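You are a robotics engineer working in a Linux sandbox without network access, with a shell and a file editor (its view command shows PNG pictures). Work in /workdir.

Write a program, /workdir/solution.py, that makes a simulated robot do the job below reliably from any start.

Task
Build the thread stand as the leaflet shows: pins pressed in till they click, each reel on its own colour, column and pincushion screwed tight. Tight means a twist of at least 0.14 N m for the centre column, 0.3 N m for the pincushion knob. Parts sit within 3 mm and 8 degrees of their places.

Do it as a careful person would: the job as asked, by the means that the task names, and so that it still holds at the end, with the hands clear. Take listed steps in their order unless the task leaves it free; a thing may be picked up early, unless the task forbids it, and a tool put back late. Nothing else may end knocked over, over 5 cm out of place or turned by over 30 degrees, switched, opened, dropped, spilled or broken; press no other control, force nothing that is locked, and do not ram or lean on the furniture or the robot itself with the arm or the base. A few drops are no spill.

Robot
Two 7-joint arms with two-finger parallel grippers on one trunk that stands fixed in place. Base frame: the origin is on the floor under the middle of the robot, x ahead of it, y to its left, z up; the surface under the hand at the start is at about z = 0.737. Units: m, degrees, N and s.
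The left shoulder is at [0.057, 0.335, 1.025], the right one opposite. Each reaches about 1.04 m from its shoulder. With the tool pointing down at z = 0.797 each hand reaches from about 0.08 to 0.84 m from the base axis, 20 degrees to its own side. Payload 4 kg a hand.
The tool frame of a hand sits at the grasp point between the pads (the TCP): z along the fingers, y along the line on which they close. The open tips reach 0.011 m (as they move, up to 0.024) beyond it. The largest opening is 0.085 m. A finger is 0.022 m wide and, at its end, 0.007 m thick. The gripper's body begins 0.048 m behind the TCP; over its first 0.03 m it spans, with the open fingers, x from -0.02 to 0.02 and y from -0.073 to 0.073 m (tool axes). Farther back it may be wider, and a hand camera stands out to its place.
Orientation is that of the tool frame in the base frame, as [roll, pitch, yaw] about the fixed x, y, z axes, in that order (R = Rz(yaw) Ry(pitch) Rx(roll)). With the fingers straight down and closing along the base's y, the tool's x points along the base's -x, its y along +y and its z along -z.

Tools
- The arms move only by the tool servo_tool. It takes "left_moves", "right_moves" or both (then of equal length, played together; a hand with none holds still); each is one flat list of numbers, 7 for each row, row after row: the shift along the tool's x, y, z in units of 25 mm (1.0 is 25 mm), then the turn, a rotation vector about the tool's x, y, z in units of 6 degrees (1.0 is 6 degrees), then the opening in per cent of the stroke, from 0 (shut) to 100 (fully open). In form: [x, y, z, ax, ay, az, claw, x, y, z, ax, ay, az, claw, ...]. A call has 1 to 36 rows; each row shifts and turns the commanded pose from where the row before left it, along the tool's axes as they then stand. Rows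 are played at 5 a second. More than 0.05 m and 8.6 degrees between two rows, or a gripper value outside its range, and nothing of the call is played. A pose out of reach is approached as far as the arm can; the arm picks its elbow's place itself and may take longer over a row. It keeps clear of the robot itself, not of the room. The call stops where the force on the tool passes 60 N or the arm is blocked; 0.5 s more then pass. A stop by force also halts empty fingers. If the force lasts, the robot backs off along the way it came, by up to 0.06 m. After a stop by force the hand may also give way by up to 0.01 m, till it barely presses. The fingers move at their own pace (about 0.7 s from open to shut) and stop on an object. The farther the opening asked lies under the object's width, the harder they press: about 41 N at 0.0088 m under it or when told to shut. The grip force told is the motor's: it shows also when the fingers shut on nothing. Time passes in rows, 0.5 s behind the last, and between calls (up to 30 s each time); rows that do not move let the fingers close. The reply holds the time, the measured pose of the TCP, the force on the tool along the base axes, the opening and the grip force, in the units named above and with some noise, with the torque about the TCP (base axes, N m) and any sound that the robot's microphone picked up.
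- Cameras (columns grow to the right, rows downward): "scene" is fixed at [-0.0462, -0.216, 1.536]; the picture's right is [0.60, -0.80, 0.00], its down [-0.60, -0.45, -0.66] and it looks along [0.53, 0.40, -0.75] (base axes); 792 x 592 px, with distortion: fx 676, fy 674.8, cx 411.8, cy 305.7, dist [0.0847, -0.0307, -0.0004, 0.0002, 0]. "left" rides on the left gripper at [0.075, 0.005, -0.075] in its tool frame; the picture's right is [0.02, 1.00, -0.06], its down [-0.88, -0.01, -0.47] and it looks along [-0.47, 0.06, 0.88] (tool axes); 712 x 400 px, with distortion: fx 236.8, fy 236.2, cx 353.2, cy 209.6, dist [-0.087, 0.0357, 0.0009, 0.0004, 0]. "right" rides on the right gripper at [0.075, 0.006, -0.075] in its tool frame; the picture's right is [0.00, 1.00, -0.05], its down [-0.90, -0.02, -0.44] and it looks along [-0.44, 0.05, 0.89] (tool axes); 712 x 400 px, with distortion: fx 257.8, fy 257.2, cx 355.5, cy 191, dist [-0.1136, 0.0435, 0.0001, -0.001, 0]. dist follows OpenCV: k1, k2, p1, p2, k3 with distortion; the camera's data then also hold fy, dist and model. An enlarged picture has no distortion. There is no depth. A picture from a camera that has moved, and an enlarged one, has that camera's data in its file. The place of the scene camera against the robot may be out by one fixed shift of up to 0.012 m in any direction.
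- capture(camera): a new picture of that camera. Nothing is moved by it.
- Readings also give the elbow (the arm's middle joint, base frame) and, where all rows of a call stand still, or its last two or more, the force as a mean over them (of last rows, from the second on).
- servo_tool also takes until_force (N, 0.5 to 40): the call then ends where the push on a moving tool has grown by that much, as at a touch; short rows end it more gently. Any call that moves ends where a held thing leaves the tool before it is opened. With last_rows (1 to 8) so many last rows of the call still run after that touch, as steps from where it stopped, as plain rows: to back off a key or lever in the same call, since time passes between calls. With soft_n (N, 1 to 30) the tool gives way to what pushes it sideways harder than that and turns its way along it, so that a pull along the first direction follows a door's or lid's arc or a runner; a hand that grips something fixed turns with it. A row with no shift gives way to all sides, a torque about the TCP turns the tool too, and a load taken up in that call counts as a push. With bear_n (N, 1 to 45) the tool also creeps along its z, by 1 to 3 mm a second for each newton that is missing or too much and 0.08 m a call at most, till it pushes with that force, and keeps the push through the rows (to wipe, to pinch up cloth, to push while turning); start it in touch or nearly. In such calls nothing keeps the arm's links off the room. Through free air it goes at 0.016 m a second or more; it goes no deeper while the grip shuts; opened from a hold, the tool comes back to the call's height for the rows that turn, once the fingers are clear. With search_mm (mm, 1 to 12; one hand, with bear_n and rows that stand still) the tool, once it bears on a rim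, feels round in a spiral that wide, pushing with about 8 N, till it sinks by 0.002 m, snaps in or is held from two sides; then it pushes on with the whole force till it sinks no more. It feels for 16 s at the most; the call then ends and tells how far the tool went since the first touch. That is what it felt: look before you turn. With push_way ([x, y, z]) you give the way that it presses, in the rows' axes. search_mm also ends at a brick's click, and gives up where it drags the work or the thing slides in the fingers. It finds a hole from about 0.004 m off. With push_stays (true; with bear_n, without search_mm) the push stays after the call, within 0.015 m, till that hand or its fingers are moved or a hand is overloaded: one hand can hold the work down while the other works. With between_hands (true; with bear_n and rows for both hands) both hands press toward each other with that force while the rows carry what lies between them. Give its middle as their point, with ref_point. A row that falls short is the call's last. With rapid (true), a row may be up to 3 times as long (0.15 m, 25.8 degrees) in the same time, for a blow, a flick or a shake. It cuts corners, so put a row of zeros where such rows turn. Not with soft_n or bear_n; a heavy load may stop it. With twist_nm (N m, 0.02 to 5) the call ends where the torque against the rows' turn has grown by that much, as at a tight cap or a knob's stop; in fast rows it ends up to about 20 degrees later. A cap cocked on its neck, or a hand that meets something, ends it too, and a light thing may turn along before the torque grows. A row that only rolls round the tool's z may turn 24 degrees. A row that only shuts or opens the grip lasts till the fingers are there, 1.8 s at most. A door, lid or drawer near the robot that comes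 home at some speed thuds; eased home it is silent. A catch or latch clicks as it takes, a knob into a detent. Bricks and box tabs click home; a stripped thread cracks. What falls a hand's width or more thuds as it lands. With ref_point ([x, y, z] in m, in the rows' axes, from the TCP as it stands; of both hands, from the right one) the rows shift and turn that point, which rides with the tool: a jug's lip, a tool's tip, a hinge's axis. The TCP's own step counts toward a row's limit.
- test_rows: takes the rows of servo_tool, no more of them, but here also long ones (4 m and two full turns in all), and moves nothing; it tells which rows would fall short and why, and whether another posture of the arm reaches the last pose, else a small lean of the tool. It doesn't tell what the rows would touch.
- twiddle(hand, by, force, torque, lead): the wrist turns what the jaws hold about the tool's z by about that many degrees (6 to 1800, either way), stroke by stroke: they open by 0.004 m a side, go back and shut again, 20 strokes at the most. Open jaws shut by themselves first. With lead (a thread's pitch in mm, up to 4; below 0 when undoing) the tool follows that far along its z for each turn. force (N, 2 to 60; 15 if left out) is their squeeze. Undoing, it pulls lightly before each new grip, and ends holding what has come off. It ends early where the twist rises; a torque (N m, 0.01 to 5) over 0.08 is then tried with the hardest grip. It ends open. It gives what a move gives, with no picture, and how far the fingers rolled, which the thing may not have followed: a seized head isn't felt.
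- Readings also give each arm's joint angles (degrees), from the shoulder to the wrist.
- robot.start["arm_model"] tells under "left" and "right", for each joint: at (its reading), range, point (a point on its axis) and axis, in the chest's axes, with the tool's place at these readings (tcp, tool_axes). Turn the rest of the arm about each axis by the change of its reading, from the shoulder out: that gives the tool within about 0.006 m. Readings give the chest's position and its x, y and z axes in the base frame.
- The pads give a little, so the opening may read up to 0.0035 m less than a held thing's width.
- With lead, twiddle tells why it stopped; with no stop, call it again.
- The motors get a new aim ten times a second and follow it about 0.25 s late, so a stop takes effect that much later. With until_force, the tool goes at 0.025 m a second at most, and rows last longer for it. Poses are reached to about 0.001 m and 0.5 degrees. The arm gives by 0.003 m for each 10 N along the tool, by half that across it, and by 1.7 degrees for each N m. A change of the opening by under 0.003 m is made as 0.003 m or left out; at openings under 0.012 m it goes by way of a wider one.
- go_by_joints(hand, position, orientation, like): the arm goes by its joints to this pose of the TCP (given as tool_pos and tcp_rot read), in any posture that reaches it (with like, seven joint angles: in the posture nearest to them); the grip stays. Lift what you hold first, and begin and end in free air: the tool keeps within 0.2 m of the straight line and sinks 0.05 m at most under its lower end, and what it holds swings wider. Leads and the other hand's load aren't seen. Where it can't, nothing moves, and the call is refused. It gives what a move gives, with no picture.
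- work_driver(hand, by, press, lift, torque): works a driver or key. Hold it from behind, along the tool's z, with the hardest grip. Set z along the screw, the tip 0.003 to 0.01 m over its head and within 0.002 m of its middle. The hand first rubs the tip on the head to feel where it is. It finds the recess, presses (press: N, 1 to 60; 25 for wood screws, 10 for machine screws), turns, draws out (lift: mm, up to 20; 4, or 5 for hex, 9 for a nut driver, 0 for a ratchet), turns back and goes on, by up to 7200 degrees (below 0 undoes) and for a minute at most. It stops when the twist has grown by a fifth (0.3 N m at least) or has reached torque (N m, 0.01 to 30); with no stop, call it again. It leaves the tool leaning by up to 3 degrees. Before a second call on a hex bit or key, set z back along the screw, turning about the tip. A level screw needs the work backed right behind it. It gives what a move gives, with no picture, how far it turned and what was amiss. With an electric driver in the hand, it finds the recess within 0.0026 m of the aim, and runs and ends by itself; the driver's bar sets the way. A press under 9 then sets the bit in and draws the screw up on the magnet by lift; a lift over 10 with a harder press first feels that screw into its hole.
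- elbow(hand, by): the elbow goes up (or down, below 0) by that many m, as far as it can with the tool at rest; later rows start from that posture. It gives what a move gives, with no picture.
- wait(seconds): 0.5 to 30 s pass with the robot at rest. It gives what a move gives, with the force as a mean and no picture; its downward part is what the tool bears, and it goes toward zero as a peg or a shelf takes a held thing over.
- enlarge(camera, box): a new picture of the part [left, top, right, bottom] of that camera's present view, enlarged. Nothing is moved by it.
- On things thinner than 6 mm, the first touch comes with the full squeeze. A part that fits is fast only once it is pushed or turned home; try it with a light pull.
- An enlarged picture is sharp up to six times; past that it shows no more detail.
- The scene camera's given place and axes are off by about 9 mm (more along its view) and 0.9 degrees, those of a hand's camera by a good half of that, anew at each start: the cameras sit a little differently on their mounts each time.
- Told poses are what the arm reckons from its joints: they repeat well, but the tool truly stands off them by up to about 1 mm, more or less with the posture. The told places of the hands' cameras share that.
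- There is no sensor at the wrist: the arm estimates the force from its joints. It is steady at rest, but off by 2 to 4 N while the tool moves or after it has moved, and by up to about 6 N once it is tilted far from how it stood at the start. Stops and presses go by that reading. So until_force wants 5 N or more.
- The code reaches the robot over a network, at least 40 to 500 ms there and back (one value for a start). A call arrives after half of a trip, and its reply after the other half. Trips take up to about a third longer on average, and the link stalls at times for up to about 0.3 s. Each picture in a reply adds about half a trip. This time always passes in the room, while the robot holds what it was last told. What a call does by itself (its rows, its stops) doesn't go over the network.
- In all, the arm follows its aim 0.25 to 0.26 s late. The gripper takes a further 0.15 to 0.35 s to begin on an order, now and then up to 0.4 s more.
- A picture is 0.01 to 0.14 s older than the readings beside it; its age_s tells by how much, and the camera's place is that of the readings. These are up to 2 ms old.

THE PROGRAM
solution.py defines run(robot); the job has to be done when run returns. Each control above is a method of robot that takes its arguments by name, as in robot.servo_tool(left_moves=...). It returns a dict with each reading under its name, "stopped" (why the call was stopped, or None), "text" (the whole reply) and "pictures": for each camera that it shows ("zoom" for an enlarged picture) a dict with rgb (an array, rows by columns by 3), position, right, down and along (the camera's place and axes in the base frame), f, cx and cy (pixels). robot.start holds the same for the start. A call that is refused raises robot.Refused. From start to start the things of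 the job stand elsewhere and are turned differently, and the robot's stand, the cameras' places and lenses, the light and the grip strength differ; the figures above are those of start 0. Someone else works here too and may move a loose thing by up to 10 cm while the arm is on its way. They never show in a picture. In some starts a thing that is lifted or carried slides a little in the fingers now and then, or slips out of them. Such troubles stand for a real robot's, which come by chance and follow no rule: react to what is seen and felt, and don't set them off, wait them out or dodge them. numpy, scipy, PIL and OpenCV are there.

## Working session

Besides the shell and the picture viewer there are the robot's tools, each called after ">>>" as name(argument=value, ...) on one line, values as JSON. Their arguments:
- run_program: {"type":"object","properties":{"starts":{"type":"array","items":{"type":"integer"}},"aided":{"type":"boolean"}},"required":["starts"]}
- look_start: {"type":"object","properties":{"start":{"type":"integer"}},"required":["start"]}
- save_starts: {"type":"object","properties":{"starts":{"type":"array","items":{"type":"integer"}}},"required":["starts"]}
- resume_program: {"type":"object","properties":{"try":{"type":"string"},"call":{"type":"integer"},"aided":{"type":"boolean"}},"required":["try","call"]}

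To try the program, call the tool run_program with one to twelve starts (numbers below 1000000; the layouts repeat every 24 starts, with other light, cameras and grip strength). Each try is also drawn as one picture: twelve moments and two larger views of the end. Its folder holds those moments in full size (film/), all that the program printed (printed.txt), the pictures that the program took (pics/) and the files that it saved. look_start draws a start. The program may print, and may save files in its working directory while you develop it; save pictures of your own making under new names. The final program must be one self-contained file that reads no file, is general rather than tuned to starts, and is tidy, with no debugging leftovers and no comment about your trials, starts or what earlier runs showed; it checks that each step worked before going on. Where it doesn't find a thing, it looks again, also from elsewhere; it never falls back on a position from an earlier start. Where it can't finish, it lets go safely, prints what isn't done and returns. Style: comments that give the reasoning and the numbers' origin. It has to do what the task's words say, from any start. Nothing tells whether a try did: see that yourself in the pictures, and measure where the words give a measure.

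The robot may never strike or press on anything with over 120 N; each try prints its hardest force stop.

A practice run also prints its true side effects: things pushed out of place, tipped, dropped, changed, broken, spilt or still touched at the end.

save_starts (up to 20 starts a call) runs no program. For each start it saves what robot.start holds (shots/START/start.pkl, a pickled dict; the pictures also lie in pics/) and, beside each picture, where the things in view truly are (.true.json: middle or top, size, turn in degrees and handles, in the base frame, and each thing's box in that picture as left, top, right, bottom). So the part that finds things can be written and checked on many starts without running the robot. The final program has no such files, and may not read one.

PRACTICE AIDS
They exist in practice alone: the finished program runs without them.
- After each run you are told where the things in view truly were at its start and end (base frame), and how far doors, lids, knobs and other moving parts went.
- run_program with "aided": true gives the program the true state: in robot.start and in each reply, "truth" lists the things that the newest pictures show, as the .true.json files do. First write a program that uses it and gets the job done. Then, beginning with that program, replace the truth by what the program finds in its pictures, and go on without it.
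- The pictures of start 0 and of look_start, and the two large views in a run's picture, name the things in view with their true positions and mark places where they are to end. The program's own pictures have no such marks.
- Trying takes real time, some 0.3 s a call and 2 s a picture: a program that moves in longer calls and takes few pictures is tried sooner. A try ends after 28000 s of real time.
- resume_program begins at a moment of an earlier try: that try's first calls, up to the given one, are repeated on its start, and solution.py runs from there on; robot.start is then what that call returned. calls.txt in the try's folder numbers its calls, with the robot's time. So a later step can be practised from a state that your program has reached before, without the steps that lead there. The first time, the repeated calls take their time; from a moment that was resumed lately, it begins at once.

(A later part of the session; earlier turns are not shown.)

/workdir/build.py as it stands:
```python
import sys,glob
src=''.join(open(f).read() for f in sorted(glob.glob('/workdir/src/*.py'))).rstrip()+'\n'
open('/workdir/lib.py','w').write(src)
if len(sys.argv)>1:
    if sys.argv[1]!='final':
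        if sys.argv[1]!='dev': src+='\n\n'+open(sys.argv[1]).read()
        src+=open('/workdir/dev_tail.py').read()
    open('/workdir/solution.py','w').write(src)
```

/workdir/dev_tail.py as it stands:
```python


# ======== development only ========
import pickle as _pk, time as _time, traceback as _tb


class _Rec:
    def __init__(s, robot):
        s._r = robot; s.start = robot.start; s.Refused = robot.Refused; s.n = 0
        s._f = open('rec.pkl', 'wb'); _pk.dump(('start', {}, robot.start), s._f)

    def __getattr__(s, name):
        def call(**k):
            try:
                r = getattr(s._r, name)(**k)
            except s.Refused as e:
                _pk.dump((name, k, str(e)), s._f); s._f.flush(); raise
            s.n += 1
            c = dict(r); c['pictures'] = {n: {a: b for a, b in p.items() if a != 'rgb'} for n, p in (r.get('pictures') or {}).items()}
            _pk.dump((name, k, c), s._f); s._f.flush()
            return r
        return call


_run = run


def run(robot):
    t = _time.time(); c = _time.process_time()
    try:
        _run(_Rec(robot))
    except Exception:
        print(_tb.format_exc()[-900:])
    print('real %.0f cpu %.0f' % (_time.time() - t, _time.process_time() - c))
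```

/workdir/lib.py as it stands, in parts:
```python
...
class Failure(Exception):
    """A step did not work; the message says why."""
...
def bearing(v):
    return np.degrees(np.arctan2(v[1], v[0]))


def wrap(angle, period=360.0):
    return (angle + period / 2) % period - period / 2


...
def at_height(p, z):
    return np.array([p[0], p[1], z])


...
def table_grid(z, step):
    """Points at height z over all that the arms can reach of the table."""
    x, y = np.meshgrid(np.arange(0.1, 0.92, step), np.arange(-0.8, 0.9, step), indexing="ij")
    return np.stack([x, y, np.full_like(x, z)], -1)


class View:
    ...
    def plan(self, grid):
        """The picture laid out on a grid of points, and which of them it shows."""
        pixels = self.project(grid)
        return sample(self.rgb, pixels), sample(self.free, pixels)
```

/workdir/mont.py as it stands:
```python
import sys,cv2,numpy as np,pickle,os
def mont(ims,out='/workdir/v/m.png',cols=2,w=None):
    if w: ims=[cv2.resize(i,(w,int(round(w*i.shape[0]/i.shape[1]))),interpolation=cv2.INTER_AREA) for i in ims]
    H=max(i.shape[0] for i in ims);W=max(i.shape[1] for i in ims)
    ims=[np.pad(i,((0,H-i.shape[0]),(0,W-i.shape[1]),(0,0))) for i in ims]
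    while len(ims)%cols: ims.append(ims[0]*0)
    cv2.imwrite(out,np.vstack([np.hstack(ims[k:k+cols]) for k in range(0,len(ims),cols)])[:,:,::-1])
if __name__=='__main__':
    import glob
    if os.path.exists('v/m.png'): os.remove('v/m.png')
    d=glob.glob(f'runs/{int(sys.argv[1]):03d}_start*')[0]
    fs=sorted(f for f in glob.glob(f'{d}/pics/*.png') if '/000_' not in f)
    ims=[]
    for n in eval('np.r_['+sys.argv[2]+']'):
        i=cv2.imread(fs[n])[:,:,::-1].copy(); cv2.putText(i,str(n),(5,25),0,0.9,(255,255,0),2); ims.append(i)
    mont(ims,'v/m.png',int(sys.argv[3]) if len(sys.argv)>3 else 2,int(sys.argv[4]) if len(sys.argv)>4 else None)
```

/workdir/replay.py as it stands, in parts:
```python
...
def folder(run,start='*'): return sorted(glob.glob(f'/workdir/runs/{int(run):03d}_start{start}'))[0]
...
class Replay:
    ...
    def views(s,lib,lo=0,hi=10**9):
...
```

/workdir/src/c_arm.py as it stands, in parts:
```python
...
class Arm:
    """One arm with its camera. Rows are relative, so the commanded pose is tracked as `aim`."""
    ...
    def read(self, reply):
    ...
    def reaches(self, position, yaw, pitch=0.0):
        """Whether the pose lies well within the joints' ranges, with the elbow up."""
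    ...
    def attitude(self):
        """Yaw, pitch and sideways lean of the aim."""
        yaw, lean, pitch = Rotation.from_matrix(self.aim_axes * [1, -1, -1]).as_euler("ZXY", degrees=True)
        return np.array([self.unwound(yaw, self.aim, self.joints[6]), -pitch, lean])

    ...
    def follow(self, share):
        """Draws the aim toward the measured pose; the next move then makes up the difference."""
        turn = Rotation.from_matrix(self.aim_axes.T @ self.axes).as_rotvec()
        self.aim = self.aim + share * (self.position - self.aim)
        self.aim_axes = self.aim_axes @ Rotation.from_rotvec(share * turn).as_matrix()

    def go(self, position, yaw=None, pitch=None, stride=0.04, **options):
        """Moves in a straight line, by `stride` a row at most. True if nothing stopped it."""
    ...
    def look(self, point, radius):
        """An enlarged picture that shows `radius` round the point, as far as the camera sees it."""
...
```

```bash
cd /workdir && cat > t4.py <<'EOF'
import lib,numpy as np,cv2
from replay import *
from mont import mont
R=Replay(folder(13)); arms,V=R.views(lib)
g=lib.table_grid(0.747,0.003)
ims=[]
for v in V:
    im=v.rgb.copy(); im[...,0][v.free==0]+=60; ims.append(im)
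P=[v.plan(g) for v in V]
m=np.nanmedian([np.where(k[...,None]>0,p,np.nan) for p,k in P],0)
ims.append(cv2.resize(np.nan_to_num(m)[::-1,::-1].astype(np.uint8),(712,343)))
mont(ims,'v/m.png',3,560)
EOF
python3 t4.py 2>&1 | tail -3
```

```text
/workdir/t4.py:10: RuntimeWarning: All-NaN slice encountered
  m=np.nanmedian([np.where(k[...,None]>0,p,np.nan) for p,k in P],0)
```

View /workdir/v/m.png

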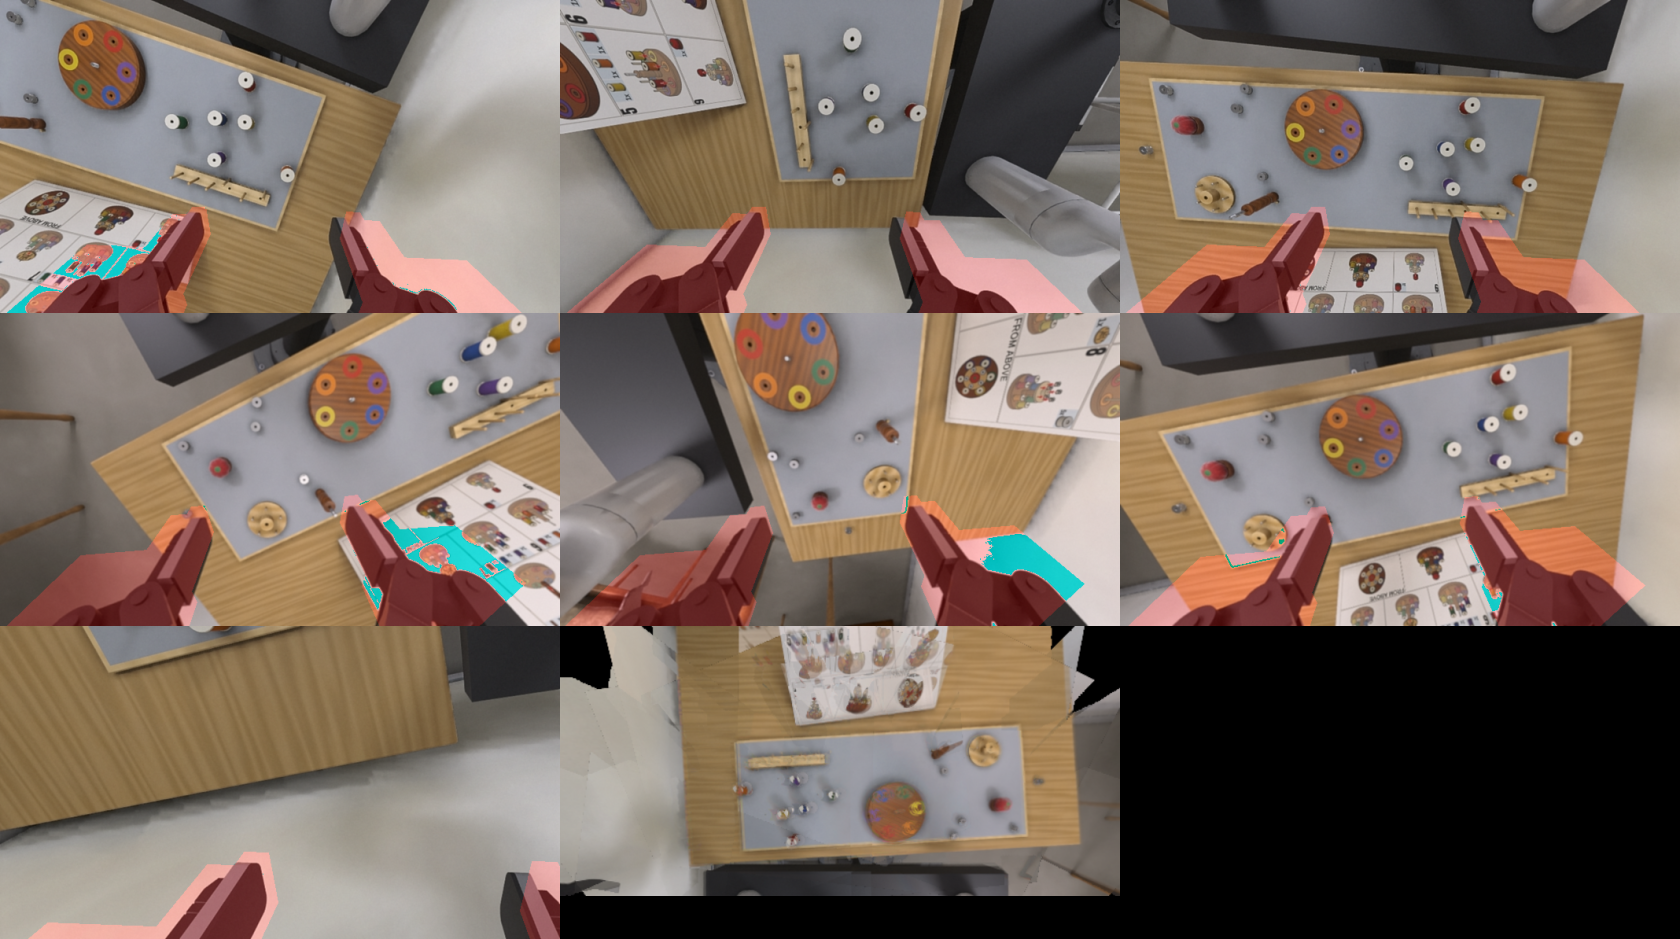

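```bash
cd /workdir && cat > e1.py <<'EOF'
def run(robot):
    arms=[Arm(robot,h) for h in ('left','right')]
    for a in arms[::-1]:
        a.go(np.array([0.24,0.45*a.outward,1.05]),-100*a.outward,0); print(a.side,a.position,a.joints,a.elbow)
    a=arms[1]; a.go(np.array([0.42,-0.3,1.0]),90,0); print(a.joints)
    t=robot.wait(seconds=0.5)['time']
    r=robot.go_by_joints(hand='right',position=a.position.tolist(),orientation=Rotation.from_matrix(a.axes).as_euler('xyz',degrees=True).tolist(),like=[0,30,0,85,0,70,90]); a.read(r); a.follow(1); print(r['time']-t,a.joints,a.position,a.elbow)
    for a in arms:
        o=a.outward
        for x,y in ((0.5,0.3),(0.35,0.38)):
            p=np.array([x,y*o,1.06]); a.go(p,-90*o,-35); print(a.position-p,a.attitude(),a.joints)
            a.look(a.position+a.axes@[0,0,0.3],0.4)
        a.go(np.array([0.42,0.40*a.outward,1.05]),-100*a.outward,0)
    a=arms[0]
    def t(p,yaw,pitch):
        p=np.array(p); a.go(p,yaw,pitch); print(a.reaches(p,yaw,pitch),yaw,pitch,np.round(a.position-p,4),a.attitude().round(1),a.joints,a.elbow.round(2),a.stopped)
    for p,yaw in (([0.42,0.05,0.95],-100),([0.42,0.2,0.95],70),([0.52,0.0,0.95],-36)):
        t(p,yaw,0); t(p,yaw,-30); t(p,yaw,60); t(p,yaw,0)
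    for x in (0.3,0.28,0.26,0.24): t([x,0.335,0.82],0,0)
    t([0.24,0.335,0.82],0,-15); t([0.24,0.335,0.95],0,0); t([0.4,0.3,0.95],0,0)
EOF
python3 build.py e1.py
```

```text
(no output)
```

>>> run_program(starts=[7], aided=true)

```text
start 7: the program ran to its end; ended at 79 s after 34 calls; force stops 0; side effects: none; picture: runs/014_start7/film.png
truly, at the start (base frame, m): thread stand base middle [0.351, -0.114, 0.766], turned -111.0 degrees; red cotton reel middle [0.269, 0.185, 0.769], turned -90.0 degrees; orange cotton reel middle [0.414, 0.332, 0.769], turned 15.0 degrees; yellow cotton reel middle [0.345, 0.21, 0.769], turned -167.0 degrees; green cotton reel middle [0.398, 0.071, 0.769], turned -114.0 degrees; blue cotton reel middle [0.359, 0.151, 0.769], turned -96.0 degrees; purple cotton reel middle [0.442, 0.177, 0.769], turned 148.0 degrees; wound bobbin middle [0.324, -0.315, 0.754], turned 116.0 degrees; wound bobbin middle [0.473, -0.262, 0.754], turned 124.0 degrees; wound bobbin middle [0.444, -0.552, 0.746], turned 135.0 degrees; wound bobbin middle [0.281, -0.292, 0.754], turned -60.0 degrees; wound bobbin middle [0.301, -0.472, 0.754], turned 16.0 degrees; bobbin tier middle [0.534, -0.383, 0.762], turned 105.0 degrees; spool pin middle [0.506, 0.109, 0.778], turned -85.0 degrees; spool pin middle [0.504, 0.147, 0.778], turned -38.0 degrees; spool pin middle [0.501, 0.185, 0.778], turned -161.0 degrees
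truly, at the end (base frame, m): thread stand base middle [0.351, -0.114, 0.766], turned -111.0 degrees; red cotton reel middle [0.269, 0.185, 0.769], turned -90.0 degrees; orange cotton reel middle [0.414, 0.332, 0.769], turned 15.0 degrees; yellow cotton reel middle [0.345, 0.21, 0.769], turned -167.0 degrees; green cotton reel middle [0.398, 0.071, 0.769], turned -114.0 degrees; blue cotton reel middle [0.359, 0.151, 0.769], turned -96.0 degrees; purple cotton reel middle [0.442, 0.177, 0.769], turned 148.0 degrees; wound bobbin middle [0.324, -0.315, 0.754], turned 116.0 degrees; wound bobbin middle [0.473, -0.262, 0.754], turned 124.0 degrees; wound bobbin middle [0.444, -0.552, 0.746], turned 135.0 degrees; wound bobbin middle [0.281, -0.292, 0.754], turned -60.0 degrees; wound bobbin middle [0.301, -0.472, 0.754], turned 16.0 degrees; bobbin tier middle [0.534, -0.383, 0.762], turned 105.0 degrees; spool pin middle [0.506, 0.109, 0.778], turned -85.0 degrees; spool pin middle [0.504, 0.147, 0.778], turned -38.0 degrees; spool pin middle [0.501, 0.185, 0.778], turned -161.0 degrees
11e-02] [ 15.    4.5  -8.8 110.   32.3  82.7  56.9]
True -100 0 [ 0.0006 -0.0004 -0.0003] [-1.001e+02 -0.000e+00  1.000e-01] [ 20.1  27.8 -26.5  92.   13.6  63.5  50. ] [0.24 0.27 1.4 ] 
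True -100 -30 [ 0.0003 -0.0004 -0.0005] [-99.9 -29.9   0. ] [ 42.6  40.  -17.4  76.5  30.3  89.5  34.6] [0.26 0.15 1.35] 
True -100 60 [-0.0009 -0.0008 -0.0007] [-100.3   55.2    0.6] [-32.1  46.7 -56.8 111.5 -29.   38.4 110.7] [0.31 0.5  1.32] stopped in row 13 (left hand): the arm was blocked (upper arm on something outside); the commanded pose is now the measured one
True -100 0 [0.0006 0.0003 0.0003] [-1.001e+02  1.000e-01 -1.000e-01] [ 21.3  27.2 -24.   92.1  11.8  63.2  51.8] [0.24 0.27 1.4 ] 
True 70 0 [-0.0005 -0.0002  0.0004] [69.9 -0.1 -0. ] [ 31.2  16.1  14.6 106.8  -4.9  57.6 -84.3] [0.16 0.27 1.43] 
True 70 -30 [0.0006 0.0001 0.    ] [ 70.  -30.    0.1] [  5.7  23.3  10.8 104.9 -33.4  69.8 -48.6] [0.23 0.32 1.41] 
True 70 60 [ 0.0002 -0.0007  0.0002] [70.  60.3 -0. ] [  71.3   41.6   25.2  101.7   35.8   76.5 -137.7] [0.16 0.07 1.34] 
True 70 0 [ 0.     -0.0005  0.0002] [70.  -0.1 -0.1] [ 31.8  16.1  15.3 106.9  -5.1  57.4 -84.2] [0.16 0.27 1.43] 
True -36 0 [0.0005 0.0004 0.0001] [-35.9  -0.1  -0. ] [ 30.3  39.9 -10.3  67.2   6.9  73.6  -4.4] [0.3  0.2  1.35] 
False -36 -30 [-0.0014  0.0006 -0.0009] [-35.7 -23.9   0. ] [3.560e+01 6.350e+01 0.000e+00 2.300e+01 1.000e-01 1.175e+02 2.000e-01] [0.37 0.12 1.21] 
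False -36 60 [-0.0007  0.0006  0.0001] [-36.1  60.   -0.1] [ 3.370e+01  2.690e+01 -1.400e+00  1.332e+02  1.300e+00 -4.000e+01
  1.000e-01] [0.22 0.23 1.4 ] 
True -36 0 [-0.0001  0.0002  0.0005] [-36.   0.  -0.] [34.7 39.1 -1.4 67.8  0.8 73.1 -0.1] [0.28 0.18 1.35] 
False 0 0 [0.0005 0.0004 0.0007] [-0.1 -0.2  0. ] [  4.1  18.2   6.9 141.4  -5.9  21.    8.2] [0.19 0.33 1.42] 
False 0 0 [0.0011 0.0003 0.0005] [-0.   0.2  0.1] [  4.3  16.5   7.  145.2  -5.7  18.3   8. ] [0.18 0.33 1.43] 
False 0 0 [0.0181 0.0005 0.0007] [-0.2 -0.  -0.1] [ -9.8  16.9  -9.5 144.8   8.3  18.7  -7. ] [0.18 0.36 1.43] 
False 0 0 [0.0364 0.0007 0.0007] [-0.1 -0.1 -0.2] [-19.9  18.  -21.8 144.8  19.5  19.5 -19.2] [0.18 0.38 1.43] 
True 0 -15 [-0.0004 -0.0006 -0.0001] [ -0.  -14.9   0.1] [-21.   24.1 -25.5 138.5  16.3  35.5 -18.4] [0.22 0.4  1.41] 
True 0 0 [-0.0009 -0.0009  0.0001] [0.1 0.  0.1] [-34.4 -11.8 -26.1 134.8  -6.1  55.9  12.1] [-0.02  0.29  1.44] 
True 0 0 [ 0.0005  0.0003 -0.0004] [ 0. -0.  0.] [-24.7  14.7 -36.  112.2  10.4  56.3 -16.3] [0.15 0.38 1.43] 
real 43 cpu 0
```

```bash
cd /workdir && head -12 runs/014*/printed.txt; python3 mont.py 14 0:4 2 712
```

```text
right [ 0.2403 -0.4506  1.0509] [ 40.9 -25.8  47.9 117.1  18.8  81.5 101.3] [-0.071  -0.4531  1.4059]
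left [0.2397 0.4502 1.0496] [-28.6 -12.2   4.1 116.4   1.   75.9 132.5] [-0.02    0.2919  1.4361]
[ 46.8  12.6  51.3 105.6 -10.5  66.6  98.2]
3.6000000000000014 [ -3.6  10.3 -10.2 104.1   2.5  65.5  82.8] [ 0.4193 -0.3     1.0004] [ 0.1341 -0.34    1.4391]
[-0.0002 -0.0005  0.0003] [-8.99786788e+01 -3.50000281e+01  4.09575916e-02] [  9.2  28.5 -25.9  79.7  40.4  95.9  51.9]
[-0.0005  0.0006  0.0002] [-9.00072505e+01 -3.49500768e+01  8.20119902e-02] [ -0.7   5.2 -26.1 109.8  33.6  83.7  55. ]
[ 0.0003 -0.0002 -0.0003] [ 8.99428569e+01 -3.49000410e+01  8.20651031e-02] [19.6 26.6 -8.4 79.9 34.  91.9 57.9]
[ 0.0001 -0.0007  0.    ] [ 8.99714822e+01 -3.48500102e+01  4.10699411e-02] [ 15.    4.5  -8.8 110.   32.3  82.7  56.9]
True -100 0 [ 0.0006 -0.0004 -0.0003] [-1.001e+02 -0.000e+00  1.000e-01] [ 20.1  27.8 -26.5  92.   13.6  63.5  50. ] [0.24 0.27 1.4 ] 
True -100 -30 [ 0.0003 -0.0004 -0.0005] [-99.9 -29.9   0. ] [ 42.6  40.  -17.4  76.5  30.3  89.5  34.6] [0.26 0.15 1.35] 
True -100 60 [-0.0009 -0.0008 -0.0007] [-100.3   55.2    0.6] [-32.1  46.7 -56.8 111.5 -29.   38.4 110.7] [0.31 0.5  1.32] stopped in row 13 (left hand): the arm was blocked (upper arm on something outside); the commanded pose is now the measured one
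True -100 0 [0.0006 0.0003 0.0003] [-1.001e+02  1.000e-01 -1.000e-01] [ 21.3  27.2 -24.   92.1  11.8  63.2  51.8] [0.24 0.27 1.4 ] 
```

View /workdir/v/m.png

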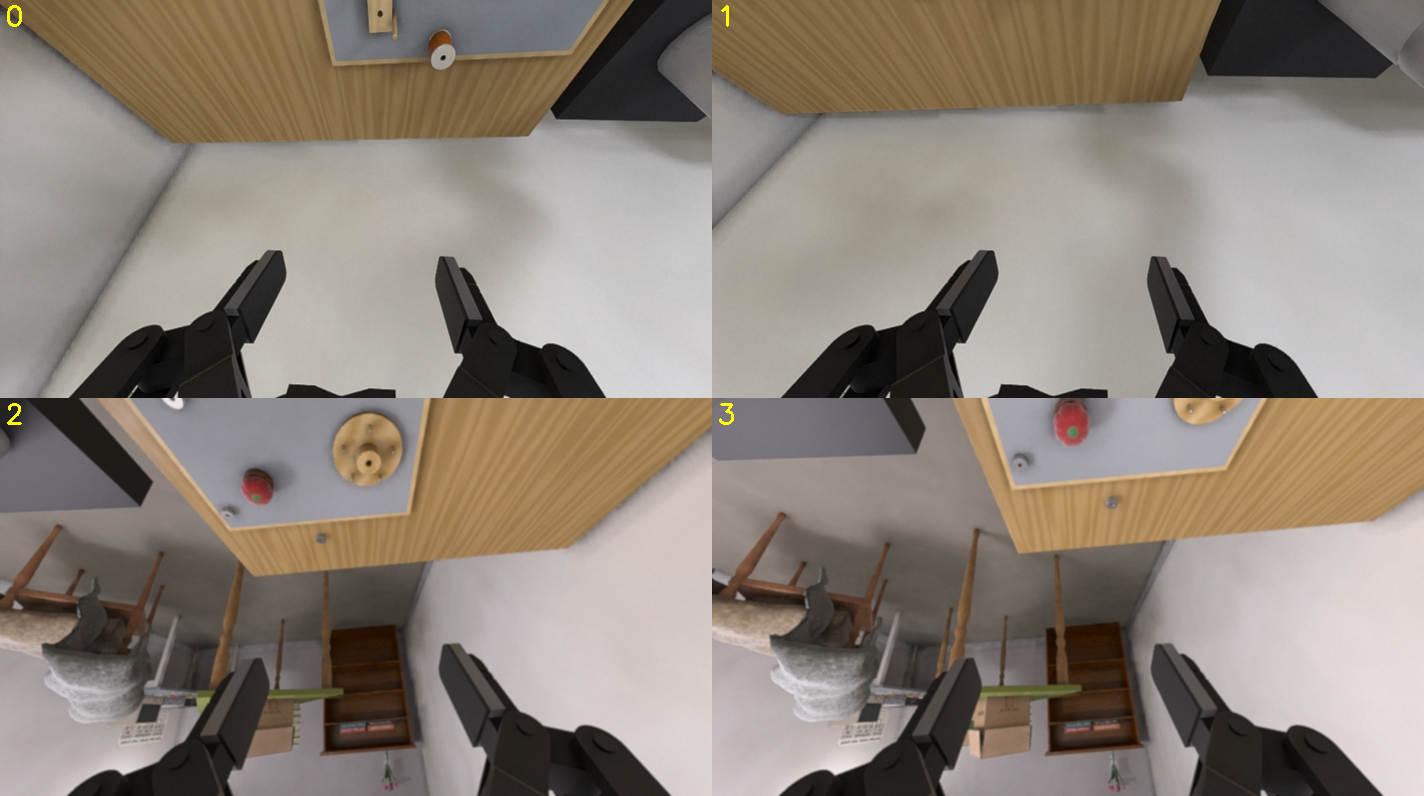

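```bash
cd /workdir
cat > src/f_mat.py <<'EOF'
# ---------------------------------------------------------------- the mat

def warmth(rgb):
    """Red over blue as a logarithm: near 0 on the grey mat, over 0.5 on wood, in light or shade."""
    rgb = np.float32(rgb) + 4
    return np.log(rgb[..., 0] / rgb[..., 2])


class Mat:
    """The grey mat on its board: the frame of the work place, and what is fixed on it."""

    STEP = 0.003
    THICK = 0.009
    MARGIN = 0.010      # bare board round the grey

    def __init__(self, views, z):
        grid = table_grid(z, self.STEP)
        ahead = (abs(grid[..., 0] - 0.47) < 0.1) & (abs(grid[..., 1] - 0.08) < 0.3)
        greys, seen = 0, 0
        for arm in {view.arm for view in views}:    # each camera has its own colour cast
            plans = [view.plan(grid) for view in views if view.arm is arm]
            warm = np.array([cv2.blur(warmth(rgb), (3, 3)) for rgb, _ in plans])
            shown = np.array([mask > 0 for _, mask in plans])
            greys = greys + (shown & (warm < np.percentile(warm[shown & ahead], 20) + 0.27)).sum(0)
            seen = seen + shown.sum(0)
        # Opening cuts the bridges that grey parts on the edge make to the room's floor.
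        wide = cv2.morphologyEx(np.uint8(greys > seen / 2), cv2.MORPH_OPEN, np.ones((11, 11), np.uint8))
        patches = cv2.connectedComponents(wide, connectivity=4)[1]
        sizes = np.bincount(patches[ahead & (wide > 0)], minlength=2)
        if sizes.max() * self.STEP ** 2 < 0.015:
            raise Failure("the mat is not to be seen")
        middle, size, turn = cv2.minAreaRect(np.float32(grid[patches == sizes.argmax()][:, :2]))
        self.middle = at_height(middle, z)
        self.half = np.sort(size) / 2 + self.STEP / 2
        self.turn = wrap(turn, 90)
        self.axes = Rotation.from_euler("z", self.turn, degrees=True).as_matrix()
        # What hides the mat from every side stands on it.
        self.covered = grid[(self.outside(grid) < -0.006) & (seen >= 2) & (greys == 0)]

    def point(self, back, left, up=0.0):
        return self.middle + np.stack(np.broadcast_arrays(back, left, up), -1) @ self.axes.T

    def outside(self, points):
        """How far the points lie outside the grey."""
        return (abs(((points - self.middle) @ self.axes)[..., :2]) - self.half).max(-1)


EOF
cat > e1.py <<'EOF'
def run(robot):
    arms=[Arm(robot,h) for h in ('left','right')]
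    views=[]
    for a in arms:
        a.go(np.array([0.44,0.31*a.outward,1.06]),-155*a.outward,15)
    for a in arms:
        for yaw,pitch in ((-155,15),(-90,-15)):
            a.go(np.array([0.44,0.31*a.outward,1.06]),yaw*a.outward,pitch)
            views.append(a.look(a.position+a.axes@[0,0,0.3],0.3))
    mat=Mat(views,0.747); print(mat.middle,mat.half,mat.turn)
    def park(a):
        y=a.outward*max(0.335,0.36+a.outward*mat.middle[1]); a.go(np.array([0.44,y,1.03]),0,0)
    for a in arms:
        o=a.outward; park(arms[o>0])
        lefts=[0.40,0.24,0.08]
        for yaw,pitches,back in ((-180,(10,0,15),-0.05),(-90,(-10,15,0),0),(0,(0,15,-5),0.02),(90,(15,0,-10),0)):
            for left,pitch in zip(lefts,pitches):
                p=mat.point(back,left*o,0.21); az=bearing(p-a.shoulder)
                y=az+np.clip(mat.turn+yaw*o-az,-155,155)
                if a.reaches(p,y,pitch):
                    if not a.go(p,y,pitch) or np.linalg.norm(a.position-p)>0.003: print('BAD',p,a.position,a.stopped,a.joints)
                    a.look(a.position+a.axes@[0.03,0,0.21],0.16)
                else: print('skip',a.side,left,yaw,end='; ')
            lefts.reverse()
EOF
python3 build.py e1.py; cat > t4.py <<'EOF'
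import lib,numpy as np,cv2
from replay import *
R=Replay(folder(13)); arms,V=R.views(lib)
m=lib.Mat([V[i] for i in (0,1,3,4)],0.747); print(m.middle,m.half,m.turn,len(m.covered))
EOF
python3 t4.py
```

```text
[ 0.4249 -0.0748  0.747 ] [0.1667 0.4321] 3.481382369995117 3660
```

>>> run_program(starts=[1,3,8,9,13,15,20,22], aided=true)

```text
start 1: the program ran to its end; ended at 84 s after 61 calls; force stops 0; side effects: none; picture: runs/015_start1/film.png
truly, at the start (base frame, m): thread stand base middle [0.362, 0.042, 0.76], turned -76.0 degrees; red cotton reel middle [0.303, 0.317, 0.764], turned -111.0 degrees; orange cotton reel middle [0.294, 0.21, 0.764], turned 121.0 degrees; yellow cotton reel middle [0.271, 0.412, 0.764], turned -162.0 degrees; green cotton reel middle [0.445, 0.273, 0.764], turned 102.0 degrees; purple cotton reel middle [0.36, 0.161, 0.764], turned 160.0 degrees; wound bobbin middle [0.296, -0.302, 0.748], turned 180.0 degrees; wound bobbin middle [0.264, -0.041, 0.748], turned 5.0 degrees; wound bobbin middle [0.347, -0.308, 0.748], turned 129.0 degrees; wound bobbin middle [0.271, -0.247, 0.748], turned 127.0 degrees; wound bobbin middle [0.426, -0.299, 0.748], turned -172.0 degrees; bobbin tier middle [0.462, -0.214, 0.756], turned 39.0 degrees; spool pin middle [0.532, 0.251, 0.773], turned -79.0 degrees; spool pin middle [0.514, 0.29, 0.773], turned 38.0 degrees; spool pin middle [0.535, 0.331, 0.773], turned -92.0 degrees; spool pin middle [0.536, 0.37, 0.773], turned 37.0 degrees
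truly, at the end (base frame, m): thread stand base middle [0.362, 0.042, 0.76], turned -76.0 degrees; red cotton reel middle [0.303, 0.317, 0.764], turned -111.0 degrees; orange cotton reel middle [0.294, 0.21, 0.764], turned 121.0 degrees; yellow cotton reel middle [0.271, 0.412, 0.764], turned -162.0 degrees; green cotton reel middle [0.445, 0.273, 0.764], turned 102.0 degrees; blue cotton reel middle [0.372, 0.514, 0.764], turned -137.0 degrees; purple cotton reel middle [0.36, 0.161, 0.764], turned 160.0 degrees; wound bobbin middle [0.296, -0.302, 0.748], turned 180.0 degrees; wound bobbin middle [0.264, -0.041, 0.748], turned 5.0 degrees; wound bobbin middle [0.347, -0.308, 0.748], turned 129.0 degrees; wound bobbin middle [0.271, -0.247, 0.748], turned 127.0 degrees; wound bobbin middle [0.426, -0.299, 0.748], turned -172.0 degrees; bobbin tier middle [0.462, -0.214, 0.756], turned 39.0 degrees; spool pin middle [0.532, 0.251, 0.773], turned -79.0 degrees; spool pin middle [0.514, 0.29, 0.773], turned 38.0 degrees; spool pin middle [0.535, 0.331, 0.773], turned -92.0 degrees
[0.42096257 0.06291515 0.747     ] [0.16909008 0.44228979] -1.9749374389648438
real 65 cpu 1

start 3: the program ran to its end; ended at 84 s after 51 calls; force stops 0; side effects: none; picture: runs/015_start3/film.png
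truly, at the start (base frame, m): thread stand base middle [0.462, 0.291, 0.758], turned -80.0 degrees; red cotton reel middle [0.48, 0.448, 0.762], turned -153.0 degrees; orange cotton reel middle [0.341, 0.58, 0.762], turned -140.0 degrees; yellow cotton reel middle [0.341, 0.65, 0.762], turned 10.0 degrees; green cotton reel middle [0.305, 0.675, 0.762], turned -137.0 degrees; blue cotton reel middle [0.379, 0.415, 0.762], turned -61.0 degrees; purple cotton reel middle [0.265, 0.48, 0.762], turned -49.0 degrees; wound bobbin middle [0.407, 0.005, 0.746], turned 171.0 degrees; wound bobbin middle [0.391, 0.109, 0.746], turned -56.0 degrees; wound bobbin middle [0.27, 0.24, 0.746], turned 70.0 degrees; wound bobbin middle [0.299, 0.381, 0.746], turned 18.0 degrees; wound bobbin middle [0.353, -0.061, 0.746], turned 166.0 degrees; bobbin tier middle [0.543, -0.069, 0.754], turned 162.0 degrees; spool pin middle [0.518, 0.474, 0.77], turned 93.0 degrees; spool pin middle [0.494, 0.52, 0.77], turned 6.0 degrees; spool pin middle [0.51, 0.552, 0.77], turned -158.0 degrees
truly, at the end (base frame, m): thread stand base middle [0.462, 0.291, 0.758], turned -80.0 degrees; red cotton reel middle [0.48, 0.448, 0.762], turned -153.0 degrees; orange cotton reel middle [0.341, 0.58, 0.762], turned -140.0 degrees; yellow cotton reel middle [0.341, 0.65, 0.762], turned 10.0 degrees; green cotton reel middle [0.305, 0.675, 0.762], turned -137.0 degrees; blue cotton reel middle [0.379, 0.415, 0.762], turned -61.0 degrees; purple cotton reel middle [0.265, 0.48, 0.762], turned -49.0 degrees; wound bobbin middle [0.407, 0.005, 0.746], turned 171.0 degrees; wound bobbin middle [0.391, 0.109, 0.746], turned -56.0 degrees; wound bobbin middle [0.27, 0.24, 0.746], turned 70.0 degrees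; wound bobbin middle [0.299, 0.381, 0.746], turned 18.0 degrees; wound bobbin middle [0.353, -0.061, 0.746], turned 166.0 degrees; bobbin tier middle [0.543, -0.069, 0.754], turned 162.0 degrees; spool pin middle [0.518, 0.474, 0.77], turned 93.0 degrees; spool pin middle [0.494, 0.52, 0.77], turned 6.0 degrees; spool pin middle [0.51, 0.552, 0.77], turned -158.0 degrees
[0.43867433 0.28566843 0.747     ] [0.16696066 0.42996125] 7.258031845092773
skip left 0.08 -180; skip right 0.08 -180; skip right 0.08 -90; skip right 0.08 0; skip right 0.08 90; real 60 cpu 1

start 8: the program ran to its end; ended at 78 s after 60 calls; force stops 0; side effects: none; picture: runs/015_start8/film.png
truly, at the start (base frame, m): thread stand base middle [0.59, 0.058, 0.767], turned -111.0 degrees; red cotton reel middle [0.385, 0.186, 0.762], turned -145.0 degrees; orange cotton reel middle [0.459, 0.24, 0.771], turned 40.0 degrees; yellow cotton reel middle [0.654, 0.568, 0.762], turned 98.0 degrees; green cotton reel middle [0.511, 0.294, 0.771], turned 67.0 degrees; blue cotton reel middle [0.611, 0.356, 0.771], turned -75.0 degrees; purple cotton reel middle [0.418, 0.333, 0.762], turned 49.0 degrees; wound bobbin middle [0.418, 0.014, 0.755], turned -169.0 degrees; wound bobbin middle [0.343, -0.251, 0.755], turned 65.0 degrees; wound bobbin middle [0.385, 0.056, 0.755], turned -78.0 degrees; wound bobbin middle [0.343, -0.285, 0.755], turned -113.0 degrees; wound bobbin middle [0.473, -0.011, 0.755], turned 98.0 degrees; bobbin tier middle [0.523, -0.275, 0.763], turned -29.0 degrees; spool pin middle [0.698, 0.24, 0.779], turned -38.0 degrees; spool pin middle [0.681, 0.268, 0.779], turned 61.0 degrees; spool pin middle [0.718, 0.313, 0.779], turned 29.0 degrees
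truly, at the end (base frame, m): thread stand base middle [0.59, 0.058, 0.767], turned -111.0 degrees; red cotton reel middle [0.385, 0.186, 0.762], turned -145.0 degrees; orange cotton reel middle [0.459, 0.24, 0.771], turned 40.0 degrees; yellow cotton reel middle [0.654, 0.568, 0.762], turned 98.0 degrees; green cotton reel middle [0.511, 0.294, 0.771], turned 67.0 degrees; blue cotton reel middle [0.611, 0.356, 0.771], turned -75.0 degrees; purple cotton reel middle [0.418, 0.333, 0.762], turned 49.0 degrees; wound bobbin middle [0.418, 0.014, 0.755], turned -169.0 degrees; wound bobbin middle [0.343, -0.251, 0.755], turned 65.0 degrees; wound bobbin middle [0.385, 0.056, 0.755], turned -78.0 degrees; wound bobbin middle [0.343, -0.285, 0.755], turned -113.0 degrees; wound bobbin middle [0.473, -0.011, 0.755], turned 98.0 degrees; bobbin tier middle [0.523, -0.275, 0.763], turned -29.0 degrees; spool pin middle [0.698, 0.24, 0.779], turned -38.0 degrees; spool pin middle [0.681, 0.268, 0.779], turned 61.0 degrees; spool pin middle [0.718, 0.313, 0.779], turned 29.0 degrees
[0.56496245 0.08752465 0.747     ] [0.16859785 0.43545114] -14.82647705078125
real 57 cpu 1

start 9: the program ran to its end; ended at 88 s after 60 calls; force stops 0; side effects: none; picture: runs/015_start9/film.png
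truly, at the start (base frame, m): thread stand base middle [0.391, 0.025, 0.775], turned 164.0 degrees; red cotton reel middle [0.307, 0.422, 0.779], turned 87.0 degrees; orange cotton reel middle [0.448, 0.243, 0.779], turned -156.0 degrees; yellow cotton reel middle [0.294, 0.268, 0.779], turned 149.0 degrees; green cotton reel middle [0.439, 0.4, 0.779], turned -161.0 degrees; blue cotton reel middle [0.408, 0.207, 0.779], turned 14.0 degrees; purple cotton reel middle [0.289, 0.16, 0.779], turned 151.0 degrees; wound bobbin middle [0.287, -0.325, 0.763], turned -179.0 degrees; wound bobbin middle [0.228, -0.02, 0.754], turned 31.0 degrees; wound bobbin middle [0.328, -0.403, 0.763], turned 44.0 degrees; wound bobbin middle [0.25, -0.184, 0.763], turned 149.0 degrees; wound bobbin middle [0.394, -0.124, 0.763], turned 120.0 degrees; bobbin tier middle [0.497, -0.251, 0.771], turned -64.0 degrees; spool pin middle [0.509, 0.214, 0.787], turned 63.0 degrees; spool pin middle [0.528, 0.233, 0.787], turned -135.0 degrees; spool pin middle [0.53, 0.271, 0.787], turned -93.0 degrees
truly, at the end (base frame, m): thread stand base middle [0.391, 0.025, 0.775], turned 164.0 degrees; red cotton reel middle [0.307, 0.422, 0.779], turned 87.0 degrees; orange cotton reel middle [0.448, 0.243, 0.779], turned -156.0 degrees; yellow cotton reel middle [0.294, 0.268, 0.779], turned 149.0 degrees; green cotton reel middle [0.439, 0.4, 0.779], turned -161.0 degrees; blue cotton reel middle [0.408, 0.207, 0.779], turned 14.0 degrees; purple cotton reel middle [0.289, 0.16, 0.779], turned 151.0 degrees; wound bobbin middle [0.287, -0.325, 0.763], turned -179.0 degrees; wound bobbin middle [0.228, -0.02, 0.754], turned 31.0 degrees; wound bobbin middle [0.328, -0.403, 0.763], turned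 44.0 degrees; wound bobbin middle [0.25, -0.184, 0.763], turned 149.0 degrees; wound bobbin middle [0.394, -0.124, 0.763], turned 120.0 degrees; bobbin tier middle [0.497, -0.251, 0.771], turned -64.0 degrees; spool pin middle [0.509, 0.214, 0.787], turned 63.0 degrees; spool pin middle [0.528, 0.233, 0.787], turned -135.0 degrees; spool pin middle [0.53, 0.271, 0.787], turned -93.0 degrees
[0.41989315 0.0173161  0.747     ] [0.17427603 0.43772345] -2.7393264770507812
real 65 cpu 1

start 13: the program ran to its end; ended at 88 s after 61 calls; force stops 0; side effects: none; picture: runs/015_start13/film.png
truly, at the start (base frame, m): thread stand base middle [0.525, 0.182, 0.767], turned -124.0 degrees; red cotton reel middle [0.396, 0.428, 0.771], turned 120.0 degrees; orange cotton reel middle [0.508, 0.413, 0.771], turned -148.0 degrees; yellow cotton reel middle [0.39, 0.275, 0.771], turned 173.0 degrees; green cotton reel middle [0.573, 0.614, 0.762], turned 34.0 degrees; blue cotton reel middle [0.591, 0.541, 0.771], turned -83.0 degrees; purple cotton reel middle [0.511, 0.552, 0.771], turned -19.0 degrees; wound bobbin middle [0.347, -0.246, 0.755], turned 151.0 degrees; wound bobbin middle [0.397, -0.079, 0.755], turned 176.0 degrees; wound bobbin middle [0.448, 0.028, 0.755], turned 107.0 degrees; wound bobbin middle [0.343, 0.166, 0.755], turned 93.0 degrees; wound bobbin middle [0.342, 0.114, 0.755], turned -159.0 degrees; bobbin tier middle [0.577, -0.188, 0.763], turned 6.0 degrees; spool pin middle [0.632, 0.269, 0.78], turned -90.0 degrees; spool pin middle [0.642, 0.336, 0.78], turned 137.0 degrees; spool pin middle [0.625, 0.382, 0.78], turned -85.0 degrees
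truly, at the end (base frame, m): thread stand base middle [0.525, 0.182, 0.767], turned -124.0 degrees; red cotton reel middle [0.396, 0.428, 0.771], turned 120.0 degrees; orange cotton reel middle [0.508, 0.413, 0.771], turned -148.0 degrees; yellow cotton reel middle [0.39, 0.275, 0.771], turned 173.0 degrees; green cotton reel middle [0.573, 0.614, 0.762], turned 34.0 degrees; blue cotton reel middle [0.591, 0.541, 0.771], turned -83.0 degrees; purple cotton reel middle [0.511, 0.552, 0.771], turned -19.0 degrees; wound bobbin middle [0.347, -0.246, 0.755], turned 151.0 degrees; wound bobbin middle [0.397, -0.079, 0.755], turned 176.0 degrees; wound bobbin middle [0.448, 0.028, 0.755], turned 107.0 degrees; wound bobbin middle [0.343, 0.166, 0.755], turned 93.0 degrees; wound bobbin middle [0.342, 0.114, 0.755], turned -159.0 degrees; bobbin tier middle [0.577, -0.188, 0.763], turned 6.0 degrees; spool pin middle [0.632, 0.269, 0.78], turned -90.0 degrees; spool pin middle [0.642, 0.336, 0.78], turned 137.0 degrees; spool pin middle [0.625, 0.382, 0.78], turned -85.0 degrees
[0.51793247 0.13859454 0.747     ] [0.17510532 0.45055582] -9.462326049804688
real 66 cpu 1

start 15: the program ran to its end; ended at 95 s after 60 calls; force stops 0; side effects: none; picture: runs/015_start15/film.png
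truly, at the start (base frame, m): thread stand base middle [0.532, 0.171, 0.757], turned -92.0 degrees; red cotton reel middle [0.523, 0.565, 0.76], turned 89.0 degrees; orange cotton reel middle [0.508, 0.635, 0.752], turned -154.0 degrees; yellow cotton reel middle [0.374, 0.436, 0.76], turned -4.0 degrees; green cotton reel middle [0.517, 0.32, 0.76], turned -146.0 degrees; blue cotton reel middle [0.408, 0.531, 0.76], turned 23.0 degrees; purple cotton reel middle [0.373, 0.359, 0.76], turned -86.0 degrees; wound bobbin middle [0.473, -0.234, 0.745], turned 33.0 degrees; wound bobbin middle [0.326, 0.12, 0.745], turned 109.0 degrees; wound bobbin middle [0.294, 0.073, 0.74], turned -107.0 degrees; wound bobbin middle [0.347, 0.285, 0.745], turned -52.0 degrees; wound bobbin middle [0.271, -0.077, 0.74], turned -103.0 degrees; bobbin tier middle [0.615, -0.202, 0.753], turned 92.0 degrees; spool pin middle [0.613, 0.328, 0.769], turned 96.0 degrees; spool pin middle [0.619, 0.366, 0.769], turned -94.0 degrees; spool pin middle [0.624, 0.404, 0.769], turned 33.0 degrees
truly, at the end (base frame, m): thread stand base middle [0.532, 0.171, 0.757], turned -92.0 degrees; red cotton reel middle [0.523, 0.565, 0.76], turned 89.0 degrees; orange cotton reel middle [0.508, 0.635, 0.752], turned -154.0 degrees; yellow cotton reel middle [0.374, 0.436, 0.76], turned -4.0 degrees; green cotton reel middle [0.517, 0.32, 0.76], turned -146.0 degrees; blue cotton reel middle [0.408, 0.531, 0.76], turned 23.0 degrees; purple cotton reel middle [0.373, 0.359, 0.76], turned -86.0 degrees; wound bobbin middle [0.473, -0.234, 0.745], turned 33.0 degrees; wound bobbin middle [0.326, 0.12, 0.745], turned 109.0 degrees; wound bobbin middle [0.294, 0.073, 0.74], turned -107.0 degrees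; wound bobbin middle [0.347, 0.285, 0.745], turned -52.0 degrees; wound bobbin middle [0.271, -0.077, 0.74], turned -103.0 degrees; bobbin tier middle [0.615, -0.202, 0.753], turned 92.0 degrees; spool pin middle [0.613, 0.328, 0.769], turned 96.0 degrees; spool pin middle [0.619, 0.366, 0.769], turned -94.0 degrees; spool pin middle [0.624, 0.404, 0.769], turned 33.0 degrees
[0.49283165 0.15777954 0.747     ] [0.16702421 0.43665128] -7.0420379638671875
real 66 cpu 1

start 20: the program ran to its end; ended at 88 s after 60 calls; force stops 0; side effects: none; picture: runs/015_start20/film.png
truly, at the start (base frame, m): thread stand base middle [0.444, 0.102, 0.757], turned -93.0 degrees; red cotton reel middle [0.36, 0.268, 0.761], turned -34.0 degrees; orange cotton reel middle [0.315, 0.098, 0.761], turned 99.0 degrees; yellow cotton reel middle [0.297, 0.502, 0.761], turned -96.0 degrees; green cotton reel middle [0.275, 0.222, 0.761], turned 60.0 degrees; blue cotton reel middle [0.418, 0.354, 0.761], turned 112.0 degrees; purple cotton reel middle [0.416, 0.524, 0.761], turned 128.0 degrees; wound bobbin middle [0.272, 0.112, 0.745], turned 169.0 degrees; wound bobbin middle [0.476, -0.085, 0.745], turned -81.0 degrees; wound bobbin middle [0.392, -0.391, 0.736], turned 135.0 degrees; wound bobbin middle [0.271, -0.189, 0.745], turned -116.0 degrees; wound bobbin middle [0.246, 0.003, 0.736], turned 21.0 degrees; bobbin tier middle [0.543, -0.254, 0.753], turned 3.0 degrees; spool pin middle [0.531, 0.273, 0.77], turned -134.0 degrees; spool pin middle [0.506, 0.328, 0.77], turned 133.0 degrees; spool pin middle [0.509, 0.347, 0.77], turned 144.0 degrees
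truly, at the end (base frame, m): thread stand base middle [0.444, 0.102, 0.757], turned -93.0 degrees; red cotton reel middle [0.36, 0.268, 0.761], turned -34.0 degrees; orange cotton reel middle [0.315, 0.098, 0.761], turned 99.0 degrees; yellow cotton reel middle [0.297, 0.502, 0.761], turned -96.0 degrees; green cotton reel middle [0.275, 0.222, 0.761], turned 60.0 degrees; blue cotton reel middle [0.418, 0.354, 0.761], turned 112.0 degrees; purple cotton reel middle [0.416, 0.524, 0.761], turned 128.0 degrees; wound bobbin middle [0.272, 0.112, 0.745], turned 169.0 degrees; wound bobbin middle [0.476, -0.085, 0.745], turned -81.0 degrees; wound bobbin middle [0.392, -0.391, 0.736], turned 135.0 degrees; wound bobbin middle [0.271, -0.189, 0.745], turned -116.0 degrees; wound bobbin middle [0.246, 0.003, 0.736], turned 21.0 degrees; bobbin tier middle [0.543, -0.254, 0.753], turned 3.0 degrees; spool pin middle [0.531, 0.273, 0.77], turned -134.0 degrees; spool pin middle [0.506, 0.328, 0.77], turned 133.0 degrees; spool pin middle [0.509, 0.347, 0.77], turned 144.0 degrees
[0.43559569 0.08620852 0.747     ] [0.16824954 0.44441437] 0.24589994549751282
real 63 cpu 1

start 22: the program ran to its end; ended at 82 s after 58 calls; force stops 0; side effects: none; picture: runs/015_start22/film.png
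truly, at the start (base frame, m): thread stand base middle [0.558, 0.137, 0.771], turned -41.0 degrees; red cotton reel middle [0.515, 0.355, 0.775], turned 154.0 degrees; orange cotton reel middle [0.598, 0.45, 0.775], turned 98.0 degrees; yellow cotton reel middle [0.505, 0.404, 0.775], turned 37.0 degrees; green cotton reel middle [0.458, 0.357, 0.775], turned 154.0 degrees; blue cotton reel middle [0.59, 0.622, 0.759], turned -179.0 degrees; purple cotton reel middle [0.654, 0.507, 0.775], turned -49.0 degrees; wound bobbin middle [0.351, 0.101, 0.755], turned -79.0 degrees; wound bobbin middle [0.457, -0.323, 0.751], turned -147.0 degrees; wound bobbin middle [0.342, -0.005, 0.759], turned -4.0 degrees; wound bobbin middle [0.518, -0.148, 0.759], turned 44.0 degrees; wound bobbin middle [0.396, 0.0, 0.759], turned 80.0 degrees; bobbin tier middle [0.562, -0.244, 0.767], turned 158.0 degrees; spool pin middle [0.669, 0.304, 0.783], turned 131.0 degrees; spool pin middle [0.675, 0.341, 0.783], turned -135.0 degrees; spool pin middle [0.653, 0.387, 0.783], turned -63.0 degrees
truly, at the end (base frame, m): thread stand base middle [0.558, 0.137, 0.771], turned -41.0 degrees; red cotton reel middle [0.515, 0.355, 0.775], turned 154.0 degrees; orange cotton reel middle [0.598, 0.45, 0.775], turned 98.0 degrees; yellow cotton reel middle [0.505, 0.404, 0.775], turned 37.0 degrees; green cotton reel middle [0.458, 0.357, 0.775], turned 154.0 degrees; blue cotton reel middle [0.59, 0.622, 0.759], turned -179.0 degrees; purple cotton reel middle [0.654, 0.507, 0.775], turned -49.0 degrees; wound bobbin middle [0.351, 0.101, 0.755], turned -79.0 degrees; wound bobbin middle [0.457, -0.323, 0.751], turned -147.0 degrees; wound bobbin middle [0.342, -0.005, 0.759], turned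 -4.0 degrees; wound bobbin middle [0.518, -0.148, 0.759], turned 44.0 degrees; wound bobbin middle [0.396, 0.0, 0.759], turned 80.0 degrees; bobbin tier middle [0.562, -0.244, 0.767], turned 158.0 degrees; spool pin middle [0.669, 0.304, 0.783], turned 131.0 degrees; spool pin middle [0.675, 0.341, 0.783], turned -135.0 degrees; spool pin middle [0.653, 0.387, 0.783], turned -63.0 degrees
[0.55145377 0.147466   0.747     ] [0.18080093 0.44054048] -12.277099609375
skip right 0.08 90; real 58 cpu 1
```

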